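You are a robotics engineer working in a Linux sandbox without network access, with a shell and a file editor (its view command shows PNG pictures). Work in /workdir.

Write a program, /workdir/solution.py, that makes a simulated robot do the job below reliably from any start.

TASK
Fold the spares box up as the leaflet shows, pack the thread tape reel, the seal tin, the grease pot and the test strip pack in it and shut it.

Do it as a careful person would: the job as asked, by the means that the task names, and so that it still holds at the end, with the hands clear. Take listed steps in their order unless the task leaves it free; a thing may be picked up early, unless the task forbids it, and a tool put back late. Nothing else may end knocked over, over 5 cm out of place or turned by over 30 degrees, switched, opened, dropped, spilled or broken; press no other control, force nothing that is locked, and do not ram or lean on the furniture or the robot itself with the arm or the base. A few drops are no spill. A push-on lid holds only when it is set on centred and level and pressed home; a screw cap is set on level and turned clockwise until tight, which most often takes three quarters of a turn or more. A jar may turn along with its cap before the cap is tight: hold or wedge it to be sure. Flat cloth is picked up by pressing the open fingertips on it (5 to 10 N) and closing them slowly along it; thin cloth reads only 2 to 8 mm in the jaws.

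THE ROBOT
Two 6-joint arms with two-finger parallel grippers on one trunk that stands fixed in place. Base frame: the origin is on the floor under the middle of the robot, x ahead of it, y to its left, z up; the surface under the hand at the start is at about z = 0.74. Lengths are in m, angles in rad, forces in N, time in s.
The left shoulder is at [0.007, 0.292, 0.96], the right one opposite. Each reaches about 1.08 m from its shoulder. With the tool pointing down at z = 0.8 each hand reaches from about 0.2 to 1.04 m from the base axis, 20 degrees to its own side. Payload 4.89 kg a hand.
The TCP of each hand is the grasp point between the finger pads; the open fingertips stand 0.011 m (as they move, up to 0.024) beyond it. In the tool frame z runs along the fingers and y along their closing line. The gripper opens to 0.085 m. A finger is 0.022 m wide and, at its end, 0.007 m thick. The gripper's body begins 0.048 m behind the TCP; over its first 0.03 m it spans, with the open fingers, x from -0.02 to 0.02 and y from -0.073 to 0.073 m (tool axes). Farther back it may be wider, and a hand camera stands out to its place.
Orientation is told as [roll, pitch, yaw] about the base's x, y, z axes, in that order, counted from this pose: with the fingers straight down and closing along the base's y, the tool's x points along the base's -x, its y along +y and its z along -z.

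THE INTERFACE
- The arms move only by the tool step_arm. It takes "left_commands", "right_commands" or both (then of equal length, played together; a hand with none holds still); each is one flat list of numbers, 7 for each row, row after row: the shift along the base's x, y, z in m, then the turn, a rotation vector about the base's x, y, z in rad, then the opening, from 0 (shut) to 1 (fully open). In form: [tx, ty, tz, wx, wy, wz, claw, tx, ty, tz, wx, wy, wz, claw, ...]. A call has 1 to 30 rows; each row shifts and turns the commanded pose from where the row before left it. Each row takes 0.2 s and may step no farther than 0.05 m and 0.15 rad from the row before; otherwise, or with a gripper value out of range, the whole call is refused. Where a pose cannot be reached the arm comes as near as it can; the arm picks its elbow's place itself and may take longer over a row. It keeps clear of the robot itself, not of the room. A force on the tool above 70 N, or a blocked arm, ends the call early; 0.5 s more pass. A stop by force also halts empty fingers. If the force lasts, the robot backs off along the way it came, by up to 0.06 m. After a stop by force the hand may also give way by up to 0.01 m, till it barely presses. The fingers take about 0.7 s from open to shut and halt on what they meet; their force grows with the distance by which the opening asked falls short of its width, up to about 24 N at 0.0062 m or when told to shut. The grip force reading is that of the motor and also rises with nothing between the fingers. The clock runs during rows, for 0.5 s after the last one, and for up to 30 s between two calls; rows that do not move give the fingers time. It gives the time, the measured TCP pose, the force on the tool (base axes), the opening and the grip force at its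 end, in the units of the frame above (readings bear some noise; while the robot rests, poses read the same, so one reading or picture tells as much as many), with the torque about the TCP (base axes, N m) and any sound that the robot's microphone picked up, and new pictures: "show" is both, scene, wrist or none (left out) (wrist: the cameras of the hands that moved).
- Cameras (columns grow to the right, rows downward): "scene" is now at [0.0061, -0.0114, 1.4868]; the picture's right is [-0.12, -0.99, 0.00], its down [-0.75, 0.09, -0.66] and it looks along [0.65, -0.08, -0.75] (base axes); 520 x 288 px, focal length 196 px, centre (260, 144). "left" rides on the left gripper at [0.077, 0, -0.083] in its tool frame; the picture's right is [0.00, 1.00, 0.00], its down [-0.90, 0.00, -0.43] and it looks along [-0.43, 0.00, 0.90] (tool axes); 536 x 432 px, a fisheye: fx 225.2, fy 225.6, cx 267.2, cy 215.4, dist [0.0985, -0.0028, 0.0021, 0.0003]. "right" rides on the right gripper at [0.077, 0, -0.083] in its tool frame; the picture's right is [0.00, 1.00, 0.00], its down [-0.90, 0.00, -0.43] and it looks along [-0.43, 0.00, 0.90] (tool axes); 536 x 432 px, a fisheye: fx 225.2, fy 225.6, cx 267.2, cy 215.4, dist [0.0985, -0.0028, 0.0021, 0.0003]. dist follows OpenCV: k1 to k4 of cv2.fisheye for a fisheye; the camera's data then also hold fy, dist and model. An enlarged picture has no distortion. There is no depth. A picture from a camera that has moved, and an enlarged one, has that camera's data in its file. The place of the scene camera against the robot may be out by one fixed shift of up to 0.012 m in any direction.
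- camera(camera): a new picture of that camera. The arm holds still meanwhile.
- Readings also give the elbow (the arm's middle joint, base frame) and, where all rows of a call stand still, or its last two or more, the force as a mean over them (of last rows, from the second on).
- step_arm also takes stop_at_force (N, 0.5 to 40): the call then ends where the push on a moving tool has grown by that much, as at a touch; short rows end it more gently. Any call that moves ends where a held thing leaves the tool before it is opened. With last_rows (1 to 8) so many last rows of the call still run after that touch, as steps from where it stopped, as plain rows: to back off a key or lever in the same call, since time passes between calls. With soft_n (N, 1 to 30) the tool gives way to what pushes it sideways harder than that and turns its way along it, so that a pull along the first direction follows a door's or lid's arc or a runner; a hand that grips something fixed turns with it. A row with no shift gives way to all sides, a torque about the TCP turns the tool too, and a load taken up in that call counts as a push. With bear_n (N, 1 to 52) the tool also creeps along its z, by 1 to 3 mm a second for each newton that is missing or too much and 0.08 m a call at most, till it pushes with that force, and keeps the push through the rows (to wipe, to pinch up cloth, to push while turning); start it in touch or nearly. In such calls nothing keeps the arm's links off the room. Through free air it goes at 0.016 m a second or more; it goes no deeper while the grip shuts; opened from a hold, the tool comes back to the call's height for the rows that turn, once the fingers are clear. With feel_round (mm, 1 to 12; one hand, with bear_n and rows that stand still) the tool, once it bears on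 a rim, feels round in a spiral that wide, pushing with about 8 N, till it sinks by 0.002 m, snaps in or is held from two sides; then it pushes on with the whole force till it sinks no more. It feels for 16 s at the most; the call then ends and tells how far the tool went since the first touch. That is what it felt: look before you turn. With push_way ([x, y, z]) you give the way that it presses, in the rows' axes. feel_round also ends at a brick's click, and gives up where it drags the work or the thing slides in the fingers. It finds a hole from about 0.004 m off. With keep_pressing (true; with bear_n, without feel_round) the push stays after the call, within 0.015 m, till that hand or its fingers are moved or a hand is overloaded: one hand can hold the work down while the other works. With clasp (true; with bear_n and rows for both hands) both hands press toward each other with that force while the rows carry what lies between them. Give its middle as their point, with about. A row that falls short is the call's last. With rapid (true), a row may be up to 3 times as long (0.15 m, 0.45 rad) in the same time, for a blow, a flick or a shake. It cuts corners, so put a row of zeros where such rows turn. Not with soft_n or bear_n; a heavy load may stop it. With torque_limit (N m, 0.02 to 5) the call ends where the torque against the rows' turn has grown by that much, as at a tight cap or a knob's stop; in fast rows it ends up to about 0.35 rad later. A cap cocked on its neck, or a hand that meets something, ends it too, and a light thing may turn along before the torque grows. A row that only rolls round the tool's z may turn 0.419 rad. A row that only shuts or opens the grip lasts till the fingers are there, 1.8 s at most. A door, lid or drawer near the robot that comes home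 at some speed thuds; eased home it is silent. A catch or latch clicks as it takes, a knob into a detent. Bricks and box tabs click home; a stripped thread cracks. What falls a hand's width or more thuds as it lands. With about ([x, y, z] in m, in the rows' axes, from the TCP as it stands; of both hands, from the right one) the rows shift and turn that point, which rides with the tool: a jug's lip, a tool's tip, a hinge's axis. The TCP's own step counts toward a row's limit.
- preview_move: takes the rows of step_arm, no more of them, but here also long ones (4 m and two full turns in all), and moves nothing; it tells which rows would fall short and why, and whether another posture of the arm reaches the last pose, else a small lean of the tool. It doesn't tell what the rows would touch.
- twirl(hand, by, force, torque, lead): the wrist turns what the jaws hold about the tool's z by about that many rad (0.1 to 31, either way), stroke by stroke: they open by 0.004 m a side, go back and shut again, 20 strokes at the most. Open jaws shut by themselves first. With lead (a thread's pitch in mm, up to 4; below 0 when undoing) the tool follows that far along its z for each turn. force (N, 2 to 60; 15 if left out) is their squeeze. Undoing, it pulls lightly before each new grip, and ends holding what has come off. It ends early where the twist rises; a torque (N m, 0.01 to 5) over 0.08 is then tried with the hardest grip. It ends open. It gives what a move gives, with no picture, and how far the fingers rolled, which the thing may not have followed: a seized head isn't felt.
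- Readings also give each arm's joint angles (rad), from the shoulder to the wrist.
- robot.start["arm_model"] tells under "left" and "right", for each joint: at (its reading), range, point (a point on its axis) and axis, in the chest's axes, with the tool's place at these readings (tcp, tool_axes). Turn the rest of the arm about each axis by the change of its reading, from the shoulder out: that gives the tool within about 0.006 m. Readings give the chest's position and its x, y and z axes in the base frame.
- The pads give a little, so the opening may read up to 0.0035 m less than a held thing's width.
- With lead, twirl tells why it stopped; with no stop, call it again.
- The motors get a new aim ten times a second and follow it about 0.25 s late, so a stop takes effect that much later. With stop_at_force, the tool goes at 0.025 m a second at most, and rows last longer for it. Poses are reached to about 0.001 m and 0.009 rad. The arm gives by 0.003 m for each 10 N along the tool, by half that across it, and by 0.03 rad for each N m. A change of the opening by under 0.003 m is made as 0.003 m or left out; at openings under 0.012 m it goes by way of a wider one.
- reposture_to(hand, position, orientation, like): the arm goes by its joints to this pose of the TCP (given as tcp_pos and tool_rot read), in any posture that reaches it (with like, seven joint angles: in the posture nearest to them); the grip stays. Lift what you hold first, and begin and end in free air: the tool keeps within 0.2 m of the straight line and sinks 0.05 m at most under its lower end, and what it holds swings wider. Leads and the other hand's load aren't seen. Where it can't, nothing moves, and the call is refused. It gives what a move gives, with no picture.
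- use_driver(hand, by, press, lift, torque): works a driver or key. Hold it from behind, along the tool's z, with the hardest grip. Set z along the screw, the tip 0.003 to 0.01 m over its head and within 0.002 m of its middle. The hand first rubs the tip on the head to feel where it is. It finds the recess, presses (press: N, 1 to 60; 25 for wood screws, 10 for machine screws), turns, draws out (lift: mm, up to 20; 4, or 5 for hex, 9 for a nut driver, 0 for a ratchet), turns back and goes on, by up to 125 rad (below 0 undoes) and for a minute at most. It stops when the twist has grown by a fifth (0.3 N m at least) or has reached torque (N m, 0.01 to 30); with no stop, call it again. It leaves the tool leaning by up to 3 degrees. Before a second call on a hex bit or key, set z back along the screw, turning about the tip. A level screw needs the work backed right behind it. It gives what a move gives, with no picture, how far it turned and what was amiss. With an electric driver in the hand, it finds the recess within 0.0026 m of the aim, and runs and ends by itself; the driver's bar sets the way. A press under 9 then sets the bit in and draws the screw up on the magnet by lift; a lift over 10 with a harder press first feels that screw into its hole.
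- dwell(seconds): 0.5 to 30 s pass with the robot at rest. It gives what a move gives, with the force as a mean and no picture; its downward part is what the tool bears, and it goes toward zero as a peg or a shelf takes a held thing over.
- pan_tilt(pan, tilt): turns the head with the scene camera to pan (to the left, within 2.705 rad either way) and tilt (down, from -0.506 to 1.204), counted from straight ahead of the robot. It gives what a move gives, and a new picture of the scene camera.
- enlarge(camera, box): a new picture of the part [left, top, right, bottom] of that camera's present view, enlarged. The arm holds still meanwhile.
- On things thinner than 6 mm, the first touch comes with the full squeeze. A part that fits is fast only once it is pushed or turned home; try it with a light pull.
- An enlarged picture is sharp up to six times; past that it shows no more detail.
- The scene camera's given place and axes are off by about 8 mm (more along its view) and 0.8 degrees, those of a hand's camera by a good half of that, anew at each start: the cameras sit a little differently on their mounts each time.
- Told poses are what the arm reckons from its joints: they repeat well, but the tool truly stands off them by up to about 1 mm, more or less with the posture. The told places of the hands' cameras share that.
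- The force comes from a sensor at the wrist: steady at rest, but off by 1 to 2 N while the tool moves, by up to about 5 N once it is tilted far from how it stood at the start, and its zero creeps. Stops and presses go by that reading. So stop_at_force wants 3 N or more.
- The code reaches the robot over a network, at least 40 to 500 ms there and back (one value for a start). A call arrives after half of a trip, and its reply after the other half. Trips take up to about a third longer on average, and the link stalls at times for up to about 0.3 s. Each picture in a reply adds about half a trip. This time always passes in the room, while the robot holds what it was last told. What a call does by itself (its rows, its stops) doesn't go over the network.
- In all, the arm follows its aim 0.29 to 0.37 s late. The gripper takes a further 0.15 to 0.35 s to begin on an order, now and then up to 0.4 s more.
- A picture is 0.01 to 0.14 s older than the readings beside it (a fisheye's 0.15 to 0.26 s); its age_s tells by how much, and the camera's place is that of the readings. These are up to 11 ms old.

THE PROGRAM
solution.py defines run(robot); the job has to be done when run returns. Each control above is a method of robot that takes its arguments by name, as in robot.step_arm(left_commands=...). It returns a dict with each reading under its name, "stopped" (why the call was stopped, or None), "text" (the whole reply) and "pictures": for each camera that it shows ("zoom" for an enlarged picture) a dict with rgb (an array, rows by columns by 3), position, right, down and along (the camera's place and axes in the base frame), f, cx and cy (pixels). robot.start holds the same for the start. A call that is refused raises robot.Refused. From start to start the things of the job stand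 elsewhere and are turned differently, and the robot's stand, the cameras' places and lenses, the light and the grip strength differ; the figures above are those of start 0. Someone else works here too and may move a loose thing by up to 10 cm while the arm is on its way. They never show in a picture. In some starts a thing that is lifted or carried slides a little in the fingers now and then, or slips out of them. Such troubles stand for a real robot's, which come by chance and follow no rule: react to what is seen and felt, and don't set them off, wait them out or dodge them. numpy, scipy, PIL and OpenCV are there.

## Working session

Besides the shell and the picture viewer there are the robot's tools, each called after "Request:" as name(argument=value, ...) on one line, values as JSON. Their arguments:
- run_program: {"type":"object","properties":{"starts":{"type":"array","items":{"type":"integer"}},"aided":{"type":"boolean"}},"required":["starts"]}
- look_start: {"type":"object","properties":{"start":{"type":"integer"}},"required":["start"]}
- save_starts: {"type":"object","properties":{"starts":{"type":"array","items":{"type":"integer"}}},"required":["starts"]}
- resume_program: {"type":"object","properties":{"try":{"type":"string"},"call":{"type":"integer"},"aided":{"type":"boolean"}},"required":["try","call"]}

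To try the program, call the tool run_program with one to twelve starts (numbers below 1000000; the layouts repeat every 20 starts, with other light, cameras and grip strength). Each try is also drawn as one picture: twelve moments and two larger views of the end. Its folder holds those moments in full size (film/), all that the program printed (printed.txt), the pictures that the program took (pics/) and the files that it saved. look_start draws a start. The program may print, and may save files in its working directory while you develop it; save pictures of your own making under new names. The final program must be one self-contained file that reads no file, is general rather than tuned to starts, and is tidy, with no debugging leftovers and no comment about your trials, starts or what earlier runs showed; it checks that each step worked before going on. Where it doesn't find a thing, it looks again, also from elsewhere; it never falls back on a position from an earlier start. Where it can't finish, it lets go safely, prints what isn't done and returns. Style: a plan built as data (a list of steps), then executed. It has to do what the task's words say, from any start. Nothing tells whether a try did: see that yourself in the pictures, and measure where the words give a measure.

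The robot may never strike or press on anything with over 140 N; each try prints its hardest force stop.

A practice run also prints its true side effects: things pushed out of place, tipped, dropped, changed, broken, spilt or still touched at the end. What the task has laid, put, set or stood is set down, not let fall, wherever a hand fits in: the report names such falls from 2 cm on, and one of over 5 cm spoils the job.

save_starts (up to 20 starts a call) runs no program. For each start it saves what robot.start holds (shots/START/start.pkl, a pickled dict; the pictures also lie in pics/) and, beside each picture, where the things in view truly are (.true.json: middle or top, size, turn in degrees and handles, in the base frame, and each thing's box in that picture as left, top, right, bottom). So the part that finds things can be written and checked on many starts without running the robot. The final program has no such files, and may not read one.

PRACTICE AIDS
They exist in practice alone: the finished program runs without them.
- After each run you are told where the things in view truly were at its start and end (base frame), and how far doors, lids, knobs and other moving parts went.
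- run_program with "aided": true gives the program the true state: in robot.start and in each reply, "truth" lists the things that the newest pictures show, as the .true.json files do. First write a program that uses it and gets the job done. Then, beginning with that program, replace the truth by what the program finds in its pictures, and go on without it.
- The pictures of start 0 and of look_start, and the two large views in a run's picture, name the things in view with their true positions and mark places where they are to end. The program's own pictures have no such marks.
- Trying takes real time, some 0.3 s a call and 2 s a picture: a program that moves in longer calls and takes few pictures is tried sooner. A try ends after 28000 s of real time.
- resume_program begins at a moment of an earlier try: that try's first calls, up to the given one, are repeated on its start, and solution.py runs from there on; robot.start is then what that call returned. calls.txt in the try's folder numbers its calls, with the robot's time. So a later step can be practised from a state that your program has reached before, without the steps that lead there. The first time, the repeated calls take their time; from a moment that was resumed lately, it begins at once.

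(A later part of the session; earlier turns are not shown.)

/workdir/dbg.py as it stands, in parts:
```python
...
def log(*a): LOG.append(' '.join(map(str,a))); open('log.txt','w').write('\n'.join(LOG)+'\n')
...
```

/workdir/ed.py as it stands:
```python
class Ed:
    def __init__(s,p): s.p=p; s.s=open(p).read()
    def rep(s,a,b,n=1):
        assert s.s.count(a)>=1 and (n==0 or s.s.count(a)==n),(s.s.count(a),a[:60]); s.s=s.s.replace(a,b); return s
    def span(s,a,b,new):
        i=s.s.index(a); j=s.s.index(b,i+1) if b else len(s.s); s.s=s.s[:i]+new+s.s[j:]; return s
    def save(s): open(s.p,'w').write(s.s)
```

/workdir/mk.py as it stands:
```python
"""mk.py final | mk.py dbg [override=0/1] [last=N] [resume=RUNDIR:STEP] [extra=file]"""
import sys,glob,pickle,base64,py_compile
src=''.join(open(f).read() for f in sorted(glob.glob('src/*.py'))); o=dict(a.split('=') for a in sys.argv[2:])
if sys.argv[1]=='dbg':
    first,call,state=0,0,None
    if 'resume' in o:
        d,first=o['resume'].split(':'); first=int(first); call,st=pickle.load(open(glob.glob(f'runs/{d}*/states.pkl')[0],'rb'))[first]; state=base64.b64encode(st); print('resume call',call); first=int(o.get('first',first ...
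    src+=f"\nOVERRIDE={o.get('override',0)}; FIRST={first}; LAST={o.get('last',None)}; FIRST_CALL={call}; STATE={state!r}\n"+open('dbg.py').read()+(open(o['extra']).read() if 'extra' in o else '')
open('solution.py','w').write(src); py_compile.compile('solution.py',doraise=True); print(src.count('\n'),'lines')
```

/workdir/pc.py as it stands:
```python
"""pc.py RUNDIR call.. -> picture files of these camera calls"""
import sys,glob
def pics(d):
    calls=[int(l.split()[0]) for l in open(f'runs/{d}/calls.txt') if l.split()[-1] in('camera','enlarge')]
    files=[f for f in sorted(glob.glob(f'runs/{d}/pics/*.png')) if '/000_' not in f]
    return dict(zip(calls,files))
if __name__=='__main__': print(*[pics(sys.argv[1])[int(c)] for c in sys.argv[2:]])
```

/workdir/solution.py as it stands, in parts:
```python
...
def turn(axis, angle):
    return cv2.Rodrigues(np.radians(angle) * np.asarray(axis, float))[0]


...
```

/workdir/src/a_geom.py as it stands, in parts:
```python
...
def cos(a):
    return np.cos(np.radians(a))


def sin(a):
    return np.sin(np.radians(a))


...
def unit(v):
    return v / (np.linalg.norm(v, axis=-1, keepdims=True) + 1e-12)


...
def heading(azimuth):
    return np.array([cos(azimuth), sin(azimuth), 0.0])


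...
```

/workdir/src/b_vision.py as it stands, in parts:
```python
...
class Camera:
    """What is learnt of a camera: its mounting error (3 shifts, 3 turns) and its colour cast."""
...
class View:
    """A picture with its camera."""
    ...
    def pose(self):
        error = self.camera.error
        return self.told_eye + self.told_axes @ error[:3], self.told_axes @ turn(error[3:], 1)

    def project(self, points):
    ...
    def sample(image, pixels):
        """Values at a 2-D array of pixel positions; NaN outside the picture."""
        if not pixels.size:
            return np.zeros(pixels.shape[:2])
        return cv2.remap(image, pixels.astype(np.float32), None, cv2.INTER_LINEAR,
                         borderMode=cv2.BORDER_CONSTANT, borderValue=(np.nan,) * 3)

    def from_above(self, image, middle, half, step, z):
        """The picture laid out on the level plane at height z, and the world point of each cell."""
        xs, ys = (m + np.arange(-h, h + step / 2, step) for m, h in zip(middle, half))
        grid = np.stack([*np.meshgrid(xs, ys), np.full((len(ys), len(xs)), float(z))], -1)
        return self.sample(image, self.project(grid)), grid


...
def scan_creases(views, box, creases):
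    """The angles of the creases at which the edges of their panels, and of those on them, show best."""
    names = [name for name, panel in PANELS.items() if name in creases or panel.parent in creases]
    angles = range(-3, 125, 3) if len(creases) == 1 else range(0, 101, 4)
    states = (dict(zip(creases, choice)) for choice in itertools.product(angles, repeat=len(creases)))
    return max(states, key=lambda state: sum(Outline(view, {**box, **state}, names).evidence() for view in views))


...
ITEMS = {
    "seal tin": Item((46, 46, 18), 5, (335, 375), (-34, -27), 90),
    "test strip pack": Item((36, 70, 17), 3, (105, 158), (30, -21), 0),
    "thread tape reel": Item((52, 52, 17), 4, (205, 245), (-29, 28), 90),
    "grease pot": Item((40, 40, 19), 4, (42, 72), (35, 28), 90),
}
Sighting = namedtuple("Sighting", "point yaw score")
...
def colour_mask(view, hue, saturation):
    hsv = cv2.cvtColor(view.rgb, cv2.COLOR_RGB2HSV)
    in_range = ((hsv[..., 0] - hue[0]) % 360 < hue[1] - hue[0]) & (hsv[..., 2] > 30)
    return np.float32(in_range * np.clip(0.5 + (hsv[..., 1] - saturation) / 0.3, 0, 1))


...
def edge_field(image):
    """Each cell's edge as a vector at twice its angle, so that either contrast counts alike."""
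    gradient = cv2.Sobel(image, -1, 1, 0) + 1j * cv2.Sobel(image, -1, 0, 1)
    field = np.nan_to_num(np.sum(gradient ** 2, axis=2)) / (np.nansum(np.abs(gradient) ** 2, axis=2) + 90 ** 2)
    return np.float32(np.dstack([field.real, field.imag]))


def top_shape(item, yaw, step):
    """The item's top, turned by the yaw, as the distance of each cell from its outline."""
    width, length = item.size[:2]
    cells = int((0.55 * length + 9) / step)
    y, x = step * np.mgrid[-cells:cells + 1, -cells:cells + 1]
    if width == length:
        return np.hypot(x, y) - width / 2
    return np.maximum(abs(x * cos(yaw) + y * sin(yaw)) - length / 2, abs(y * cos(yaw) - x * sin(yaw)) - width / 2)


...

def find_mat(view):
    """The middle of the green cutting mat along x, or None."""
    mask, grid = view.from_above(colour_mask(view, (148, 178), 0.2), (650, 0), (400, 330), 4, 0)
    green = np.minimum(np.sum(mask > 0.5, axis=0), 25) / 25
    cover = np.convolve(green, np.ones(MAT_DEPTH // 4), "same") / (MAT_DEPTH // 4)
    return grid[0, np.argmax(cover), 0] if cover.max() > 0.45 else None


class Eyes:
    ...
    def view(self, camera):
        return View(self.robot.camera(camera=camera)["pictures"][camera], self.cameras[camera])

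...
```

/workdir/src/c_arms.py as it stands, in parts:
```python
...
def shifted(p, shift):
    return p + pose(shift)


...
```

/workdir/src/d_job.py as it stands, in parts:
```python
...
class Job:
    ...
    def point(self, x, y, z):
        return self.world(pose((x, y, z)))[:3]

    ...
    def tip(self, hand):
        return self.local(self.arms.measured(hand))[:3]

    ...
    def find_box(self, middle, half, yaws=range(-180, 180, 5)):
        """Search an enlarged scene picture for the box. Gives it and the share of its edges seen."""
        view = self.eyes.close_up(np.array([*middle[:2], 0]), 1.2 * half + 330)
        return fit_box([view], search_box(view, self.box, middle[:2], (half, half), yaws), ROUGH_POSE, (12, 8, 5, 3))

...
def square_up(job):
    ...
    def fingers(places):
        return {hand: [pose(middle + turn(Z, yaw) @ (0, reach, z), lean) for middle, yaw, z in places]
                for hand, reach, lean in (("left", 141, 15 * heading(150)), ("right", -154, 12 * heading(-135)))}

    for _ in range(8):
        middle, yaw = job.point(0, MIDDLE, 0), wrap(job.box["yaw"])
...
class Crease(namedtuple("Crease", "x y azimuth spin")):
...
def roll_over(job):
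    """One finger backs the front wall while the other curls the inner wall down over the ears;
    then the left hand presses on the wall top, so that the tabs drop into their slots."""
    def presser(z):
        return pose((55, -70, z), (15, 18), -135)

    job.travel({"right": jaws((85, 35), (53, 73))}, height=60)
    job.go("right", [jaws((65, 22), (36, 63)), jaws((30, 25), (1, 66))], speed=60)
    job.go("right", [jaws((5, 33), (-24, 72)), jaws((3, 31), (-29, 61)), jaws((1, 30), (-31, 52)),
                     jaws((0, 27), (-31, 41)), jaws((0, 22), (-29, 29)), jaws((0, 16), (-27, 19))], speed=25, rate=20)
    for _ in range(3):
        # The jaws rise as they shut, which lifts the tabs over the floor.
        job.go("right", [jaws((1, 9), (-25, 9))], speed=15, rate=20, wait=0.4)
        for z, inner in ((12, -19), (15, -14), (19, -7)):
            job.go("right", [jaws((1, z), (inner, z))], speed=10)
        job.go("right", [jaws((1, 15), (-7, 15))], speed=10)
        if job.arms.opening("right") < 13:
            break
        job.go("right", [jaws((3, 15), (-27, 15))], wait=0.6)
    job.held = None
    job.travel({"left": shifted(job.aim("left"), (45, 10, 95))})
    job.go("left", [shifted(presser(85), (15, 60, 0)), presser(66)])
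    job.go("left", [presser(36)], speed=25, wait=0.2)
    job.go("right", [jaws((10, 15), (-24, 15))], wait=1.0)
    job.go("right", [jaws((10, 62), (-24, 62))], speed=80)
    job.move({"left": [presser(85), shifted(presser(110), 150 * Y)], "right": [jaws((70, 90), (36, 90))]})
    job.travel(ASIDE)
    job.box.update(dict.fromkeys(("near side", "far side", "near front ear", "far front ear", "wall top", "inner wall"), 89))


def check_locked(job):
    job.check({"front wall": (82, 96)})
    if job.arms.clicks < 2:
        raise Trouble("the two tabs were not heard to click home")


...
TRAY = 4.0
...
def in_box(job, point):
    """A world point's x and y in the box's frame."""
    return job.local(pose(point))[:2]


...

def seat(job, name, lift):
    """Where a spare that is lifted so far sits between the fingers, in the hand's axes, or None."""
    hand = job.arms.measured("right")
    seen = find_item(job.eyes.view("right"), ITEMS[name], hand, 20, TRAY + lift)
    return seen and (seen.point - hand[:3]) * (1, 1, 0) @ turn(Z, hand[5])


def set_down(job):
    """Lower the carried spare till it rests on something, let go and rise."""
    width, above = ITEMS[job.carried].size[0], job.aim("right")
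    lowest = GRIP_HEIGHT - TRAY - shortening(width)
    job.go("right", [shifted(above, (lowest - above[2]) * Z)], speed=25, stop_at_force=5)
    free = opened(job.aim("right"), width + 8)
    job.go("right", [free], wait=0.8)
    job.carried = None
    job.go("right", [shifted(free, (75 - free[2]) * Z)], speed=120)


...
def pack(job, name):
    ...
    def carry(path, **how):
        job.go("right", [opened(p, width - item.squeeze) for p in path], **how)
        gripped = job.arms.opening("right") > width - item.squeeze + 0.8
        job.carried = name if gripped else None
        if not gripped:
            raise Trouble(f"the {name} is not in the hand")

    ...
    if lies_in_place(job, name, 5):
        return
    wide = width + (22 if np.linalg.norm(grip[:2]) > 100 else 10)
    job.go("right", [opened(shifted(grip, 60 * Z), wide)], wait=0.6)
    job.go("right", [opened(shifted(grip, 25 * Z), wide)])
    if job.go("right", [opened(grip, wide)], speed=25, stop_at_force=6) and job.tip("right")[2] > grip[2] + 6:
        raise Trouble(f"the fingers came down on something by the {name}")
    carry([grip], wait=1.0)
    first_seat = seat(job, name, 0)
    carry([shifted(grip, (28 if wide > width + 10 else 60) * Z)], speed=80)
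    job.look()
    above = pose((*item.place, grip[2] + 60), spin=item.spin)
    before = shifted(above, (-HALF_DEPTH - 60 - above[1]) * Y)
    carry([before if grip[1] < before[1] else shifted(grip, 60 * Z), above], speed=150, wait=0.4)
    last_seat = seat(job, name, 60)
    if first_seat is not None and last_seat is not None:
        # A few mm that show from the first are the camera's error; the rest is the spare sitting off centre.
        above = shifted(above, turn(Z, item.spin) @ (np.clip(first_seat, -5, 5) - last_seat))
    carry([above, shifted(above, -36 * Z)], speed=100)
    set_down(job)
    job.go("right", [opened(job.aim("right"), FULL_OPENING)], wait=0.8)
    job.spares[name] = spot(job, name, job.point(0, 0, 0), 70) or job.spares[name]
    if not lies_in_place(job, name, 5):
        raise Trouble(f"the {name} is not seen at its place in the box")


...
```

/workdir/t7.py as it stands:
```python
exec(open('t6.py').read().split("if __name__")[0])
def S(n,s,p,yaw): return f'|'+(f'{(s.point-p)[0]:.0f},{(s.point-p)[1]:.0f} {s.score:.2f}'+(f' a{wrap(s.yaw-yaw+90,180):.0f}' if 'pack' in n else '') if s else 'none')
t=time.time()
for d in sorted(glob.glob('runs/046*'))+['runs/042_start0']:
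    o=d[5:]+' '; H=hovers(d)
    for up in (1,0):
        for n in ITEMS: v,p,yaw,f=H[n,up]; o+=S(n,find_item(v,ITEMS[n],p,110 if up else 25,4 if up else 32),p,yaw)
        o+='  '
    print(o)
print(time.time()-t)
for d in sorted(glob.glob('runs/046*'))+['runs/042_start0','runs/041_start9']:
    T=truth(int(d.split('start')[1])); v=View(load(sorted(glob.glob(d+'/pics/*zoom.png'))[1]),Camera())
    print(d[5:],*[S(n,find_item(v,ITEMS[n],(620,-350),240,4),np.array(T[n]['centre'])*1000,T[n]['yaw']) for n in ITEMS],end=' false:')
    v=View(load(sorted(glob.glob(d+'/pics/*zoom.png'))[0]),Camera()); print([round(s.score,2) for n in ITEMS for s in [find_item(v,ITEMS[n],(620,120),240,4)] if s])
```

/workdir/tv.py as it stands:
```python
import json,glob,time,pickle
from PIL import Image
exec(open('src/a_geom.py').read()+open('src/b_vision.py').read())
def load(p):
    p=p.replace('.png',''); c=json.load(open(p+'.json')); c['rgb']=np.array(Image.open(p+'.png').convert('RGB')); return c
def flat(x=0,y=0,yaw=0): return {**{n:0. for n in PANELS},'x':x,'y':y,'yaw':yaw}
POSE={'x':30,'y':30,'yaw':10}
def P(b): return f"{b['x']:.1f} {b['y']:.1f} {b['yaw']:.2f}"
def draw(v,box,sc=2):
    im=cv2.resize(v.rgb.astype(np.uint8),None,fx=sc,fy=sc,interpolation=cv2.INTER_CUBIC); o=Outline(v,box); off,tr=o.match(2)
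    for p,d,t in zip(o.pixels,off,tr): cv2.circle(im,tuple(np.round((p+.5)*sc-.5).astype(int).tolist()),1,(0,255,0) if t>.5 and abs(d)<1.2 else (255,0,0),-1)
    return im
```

View /workdir/v/a.png

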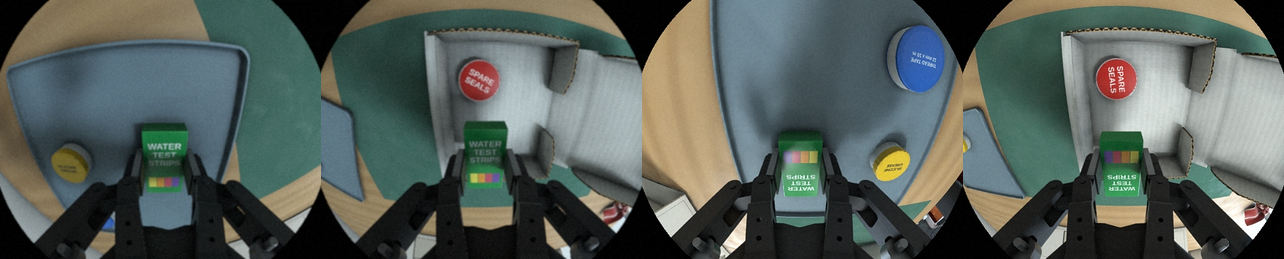

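```bash
cd /workdir && cp src/b_vision.py /tmp/b_old.py && cat > t9.py <<'EOF'
exec(open('t6.py').read().split("if __name__")[0])
import pc,pickle
for s in (202,218,304,305,313,314):
    d=f'054_start{s}'; P=pc.pics(d); ST=pickle.load(open(f'runs/{d}/states.pkl','rb')); o=f'{s} '
    for i,n in zip(range(16,20),ITEMS):
        st=pickle.loads(ST[i][1]); cam=Camera(); cam.error[:]=st['errors']['right']; cam.cast=st['casts']['right']
        L=[l for l in open(f'runs/{d}/log.txt').read().split(f'STEP {i} ')[1].split('STEP')[0].split('\n') if re.search(r'#\d+ R.*g[1-9]',l)]
        for l,lift in ((L[0],0),(L[2],60)):
            v=View(load(P[int(re.search(r'#(\d+)',l)[1])+1]),cam); A=v.told_axes
            tx=-0.9*A[:,1]-0.43*A[:,2]; tx=unit(tx*(1,1,0)); hand=v.told_eye-77*tx
            r=find_item(v,ITEMS[n],hand,20,4+lift)
            o+=(f'{(r.point-hand)@tx:.0f},{(r.point-hand)@A[:,0]:.0f}({r.score:.1f}) ' if r else 'none ')
        o+='| '
    print(o)
EOF
echo OLD; python3 t9.py; cat > /tmp/e.py <<'EOF'
import sys; sys.path.insert(0,'/workdir')
from ed import Ed
Ed('src/b_vision.py').span('def top_shape','def find_mat','''def top_shape(item, yaw, step, shift, scale):
    """The item's top, turned, shifted and scaled, as the distance of each cell from its outline."""
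    width, length = item.size[:2]
    cells = int((0.55 * length + 20) / step)
    y, x = step * np.mgrid[-cells:cells + 1, -cells:cells + 1]
    x, y = (x - shift[0]) / scale, (y - shift[1]) / scale
    if width == length:
        return np.hypot(x, y) - width / 2
    return np.maximum(abs(x * cos(yaw) + y * sin(yaw)) - length / 2, abs(y * cos(yaw) - x * sin(yaw)) - width / 2)


def find_item(view, item, middle, half, foot):
    """Where the item's outlines and the colour of its top fit the picture best, or None."""
    step, eye = 1.0 if half < 200 else 2.0, view.pose()[0]
    image, grid = view.from_above(view.rgb, middle[:2], (half + 60,) * 2, step, foot + item.size[2])
    edges = edge_field(image)
    paint = np.nan_to_num(view.sample(colour_mask(view, item.hue, 0.42), view.project(grid)))
    depths = np.linspace(0, item.size[2] / (eye[2] - foot), 6)
    sightings = []
    for yaw in range(0, 180, 3) if item.size[0] != item.size[1] else [0]:
        slices = [top_shape(item, yaw, step, depth * (eye[:2] - middle[:2]), 1 - depth) for depth in depths]
        top, body = slices[0], np.min(slices, axis=0)
        outline = edge_field(np.float32(100 * np.clip(np.dstack([top, top, body]) / step, -0.5, 0.5)))
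        inside, around = top < 0, (body > 3) & (body < 9)
        shape = cv2.matchTemplate(edges, outline / np.linalg.norm(outline, axis=2).sum(), cv2.TM_CCORR)
        colour = cv2.matchTemplate(paint, np.float32(inside / inside.sum() - around / around.sum()), cv2.TM_CCORR)
        _, score, _, (col, row) = cv2.minMaxLoc((shape + 0.5 * colour) * (colour > 0.1))
        sightings.append(Sighting(grid[row + len(top) // 2, col + len(top) // 2], yaw, score))
    return max((seen for seen in sightings if seen.score > 0.5), key=lambda seen: seen.score, default=None)


''').save()
EOF
python3 t7.py > /tmp/t7_old.txt; python3 /tmp/e.py; echo NEW; python3 t9.py; python3 t7.py > /tmp/t7_new.txt
```

```text
OLD
202 2,2(0.8) 4,1(0.9) | 1,2(0.8) 0,2(0.8) | 0,1(0.9) 0,2(1.1) | 2,2(0.9) 4,1(1.0) | 
218 1,1(0.8) 2,1(0.8) | 0,0(0.6) 6,-1(0.7) | 2,2(0.7) 3,1(1.0) | 1,1(0.9) 3,-0(0.9) | 
304 1,-1(0.9) 1,-1(0.8) | 1,-2(0.7) 0,0(0.8) | 2,-2(0.8) 2,-2(1.0) | 1,-1(0.9) 2,-2(0.8) | 
305 1,1(0.8) 1,1(0.9) | -10,2(0.7) -2,2(0.7) | 1,1(0.8) -0,1(1.0) | -0,1(0.9) 0,0(0.9) | 
313 1,0(0.8) 1,0(0.8) | 10,1(0.6) 6,2(0.7) | 2,-0(0.8) 2,0(1.0) | 1,1(0.9) 3,-0(0.9) | 
314 1,-1(0.8) 3,-0(0.8) | 1,-0(0.7) -0,-1(0.8) | 1,0(0.7) 2,-2(1.0) | 1,-1(0.8) 3,-1(0.9) | 
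NEW
202 2,2(0.7) 2,4(0.8) | 0,2(0.8) -1,2(0.8) | 0,1(0.9) -1,2(1.0) | 1,3(0.8) 4,2(0.9) | 
218 1,1(0.7) 0,-0(0.8) | -1,1(0.7) 6,-1(0.6) | 1,1(0.7) 2,1(0.9) | 1,-0(0.8) -0,-1(0.8) | 
304 1,-1(0.8) 0,-1(0.8) | 1,-2(0.7) 0,0(0.9) | 2,-2(0.8) 1,-1(0.9) | 1,-2(0.9) 1,-3(0.8) | 
305 1,1(0.8) -0,1(0.9) | -10,2(0.7) -9,1(0.8) | -0,1(0.8) -0,1(1.0) | -1,2(0.8) -1,1(0.8) | 
313 0,0(0.8) -1,0(0.8) | 2,2(0.6) -0,1(0.7) | 2,-1(0.8) 1,0(0.9) | -0,2(0.9) 0,-1(0.8) | 
314 1,-1(0.7) 2,2(0.8) | -1,-1(0.7) -0,-1(0.8) | 1,-1(0.7) 1,-2(0.9) | -0,-1(0.7) 1,-3(0.8) | 
```

```bash
cd /workdir && cat > t10.py <<'EOF'
import re,sys,numpy as np
for f in sys.argv[1:]:
    t=open(f).read(); a,b=re.split(r'\n\d+\.\d+\n',t)
    for nm,x in(('hover',a),('scene',b)):
        v=np.array([[float(k) for k in m] for m in re.findall(r'\|(-?\d+),(-?\d+) (\d\.\d+)',x)]); e=np.hypot(v[:,0],v[:,1])
        print(f,nm,'n',len(v),'none',x.count('none'),'err med %.1f p90 %.1f max %.0f'%(np.median(e),np.percentile(e,90),e.max()),'score p5 %.2f'%np.percentile(v[:,2],5))
EOF
python3 - <<'EOF'
import sys; sys.path.insert(0,'/workdir')
from ed import Ed
Ed('/workdir/src/b_vision.py').rep('inside, around = top < 0, (body > 3) & (body < 9)','inside, around = (top < 0) * 0.5 + (body < 0), (body > 1) & (body < 7)').rep('shape + 0.5 * colour','shape + colour').rep('seen.score > 0.5','seen.score > 0.6').save()
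EOF
python3 t9.py; python3 t7.py > /tmp/t7_new2.txt; python3 t10.py /tmp/t7_old.txt /tmp/t7_new.txt /tmp/t7_new2.txt
```

```text
202 2,2(0.9) 2,-0(1.1) | 0,2(1.2) -1,2(1.1) | 0,1(1.1) -1,1(1.4) | 1,2(1.0) 2,-1(1.2) | 
218 1,1(0.9) 0,-0(1.0) | -1,1(1.0) 0,-0(0.9) | 1,1(0.9) 2,1(1.3) | 0,1(1.1) -0,-1(1.2) | 
304 1,-1(1.0) 0,-1(1.0) | 0,-1(0.9) 0,0(1.1) | 1,-1(1.0) 1,-1(1.1) | 1,-2(1.1) 1,-3(1.1) | 
305 1,1(0.9) -0,1(1.2) | -9,2(0.9) -9,1(1.1) | -0,1(1.0) -0,1(1.3) | -1,2(1.1) -1,1(1.2) | 
313 0,0(0.9) -1,0(1.0) | 1,1(0.8) -0,1(1.0) | 2,-0(1.0) 1,0(1.2) | -0,2(1.1) 0,-1(1.2) | 
314 1,-1(0.8) 1,1(1.0) | -1,-1(1.0) -1,-0(1.1) | 1,-1(0.8) 1,-2(1.3) | -0,-1(0.9) 1,-3(1.1) | 
/tmp/t7_old.txt hover n 55 none 1 err med 1.4 p90 6.5 max 18 score p5 0.61
/tmp/t7_old.txt scene n 32 none 0 err med 15.7 p90 32.0 max 39 score p5 0.75
/tmp/t7_new.txt hover n 55 none 1 err med 1.4 p90 6.6 max 18 score p5 0.60
/tmp/t7_new.txt scene n 32 none 0 err med 15.7 p90 29.5 max 34 score p5 0.78
/tmp/t7_new2.txt hover n 55 none 1 err med 1.4 p90 6.5 max 18 score p5 0.77
/tmp/t7_new2.txt scene n 32 none 0 err med 16.0 p90 28.7 max 34 score p5 1.06
```

```bash
cd /workdir && cat > /tmp/e.py <<'EOF'
import sys; sys.path.insert(0,'/workdir')
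from ed import Ed
Ed('src/b_vision.py').rep('angles = range(-3, 125, 3) if','angles = range(-3, int(box[creases[0]]) + 31, 3) if').save()
Ed('src/d_job.py').span('def seat(job','def set_down','').rep('    first_seat = seat(job, name, 0)\n','')\
 .span('    last_seat = seat(job, name, 60)','    carry([above, shifted(above, -36','''    in_hand = find_item(job.eyes.view("right"), item, job.point(*above[:3]), 20, TRAY + 60)
    if in_hand:
        above[:2] -= in_box(job, in_hand.point) - job.tip("right")[:2]
''').rep('''(0, reach, z), lean) for middle, yaw, z in places]
                for hand, reach, lean in (("left", 141, 15 * heading(150)), ("right", -154, 12 * heading(-135)))}

    for _ in range(8):''','''(0, reach, z + rise), lean) for middle, yaw, z in places]
                for hand, reach, rise, lean in (("left", 141, 3, 15 * heading(150)), ("right", -154, 0, 12 * heading(-135)))}

    job.box = job.find_box(job.point(0, 0, 0), 200)[0]
    for _ in range(8):''').save()
EOF
python3 /tmp/e.py; cat > t11.py <<'EOF'
exec(open('t6.py').read().split("if __name__")[0].replace('XXXX',''))
import pc,pickle
exec(open('src/b_vision.py').read().replace('seen.score > 0.6','seen.score > 0'))
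for s in (202,209,218,304,305,306,313,314):
    d=f'054_start{s}'; P=pc.pics(d); ST=pickle.load(open(f'runs/{d}/states.pkl','rb')); st=pickle.loads(ST[21][1]); o=f'{s} '
    ks=sorted(P); 
    for k in ks[-4:]+[k for k in ks if ST[15][0]-4<k<=ST[15][0]]:
        c=P[k].split('_')[-1][:-4].replace('zoom','scene')
        if c=='left': continue
        cam=Camera(); cam.error[:]=st['errors'][c]; cam.cast=st['casts'][c]; v=View(load(P[k]),cam)
        mid=np.array([st['box']['x'],st['box']['y']-(150 if k>ST[21][0] else 0),0])
        r=[find_item(v,ITEMS[n],mid,(240 if c=='scene' else 110) if k>ST[21][0] else 70,4) for n in ITEMS]
        o+=' '.join(f'{x.score:.1f}'[1:] if x else '-' for x in r)+' | '
    print(o)
EOF
python3 t11.py
```

```text
202 - - .5 - | - - - - | - - .5 - | - - - - | - - - - | 
209 - - .5 - | - - - - | - - .5 - | - - .3 - | - - - - | 
218 - - .5 - | - - - - | - - .5 - | - - .3 - | - - - - | 
304 - - .5 - | - - - - | - - .5 - | - - .4 - | - - - - | 
305 - - .5 - | - - - - | - - .4 - | - - .3 - | - - - - | 
306 - - .5 - | - - - - | - - .4 - | - - .3 - | - - - - | 
313 - - .4 - | - - - - | - - .4 - | - - - - | - - - - | 
314 - - .5 - | - - - - | - - .5 - | - - - - | - - - - | 
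```

```bash
cd /workdir && sed -i 's/seen.score > 0.6)/seen.score > 0.65)/' src/b_vision.py && python3 mock.py 2>&1 | tail -1 && python3 mk.py final && awk 'length>124{print FILENAME": "FNR": "length}' src/*.py; python3 - <<'EOF'
import ast,re
s=open('/workdir/solution.py').read(); t=ast.parse(s)
names={n.name for n in ast.walk(t) if isinstance(n,(ast.FunctionDef,ast.ClassDef))}|{n.id for n in ast.walk(t) if isinstance(n,ast.Name) and isinstance(n.ctx,ast.Store)}
print('unused:',[n for n in names if len(re.findall(r'\b'+re.escape(n)+r'\b',s))<2])
EOF
grep -n -i -E "open\(|pickle|truth|start [0-9]|run [0-9]" solution.py
```

```text
[444.40000000000003]
1168 lines
src/d_job.py: 134: 125
src/d_job.py: 321: 125
unused: ['run']
```

```bash
cd /workdir && cat > /tmp/e.py <<'EOF'
import sys; sys.path.insert(0,'/workdir')
from ed import Ed
Ed('src/d_job.py').rep('''        return {hand: [pose(middle + turn(Z, yaw) @ (0, reach, z + rise), lean) for middle, yaw, z in places]
                for hand, reach, rise, lean in (("left", 141, 3, 15 * heading(150)), ("right", -154, 0, 12 * heading(-135)))}
''','''        stances = (("left", 141, 3, 15 * heading(150)), ("right", -154, 0, 12 * heading(-135)))
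        return {hand: [pose(middle + turn(Z, yaw) @ (0, reach, z + rise), lean) for middle, yaw, z in places]
                for hand, reach, rise, lean in stances}
''').rep('''    job.box.update(dict.fromkeys(("near side", "far side", "near front ear", "far front ear", "wall top", "inner wall"), 89))
''','''    for name in ("near side", "far side", "near front ear", "far front ear", "wall top", "inner wall"):
        job.box[name] = 89
''').rep('''def check_locked(job):
''','''def check_locked(job):
    """The front wall has to stand upright by itself, with both tabs in their slots."""
''').save()
EOF
python3 /tmp/e.py && python3 mock.py 2>&1 | tail -1 && python3 mk.py final
```

```text
[444.40000000000003]
1171 lines
```

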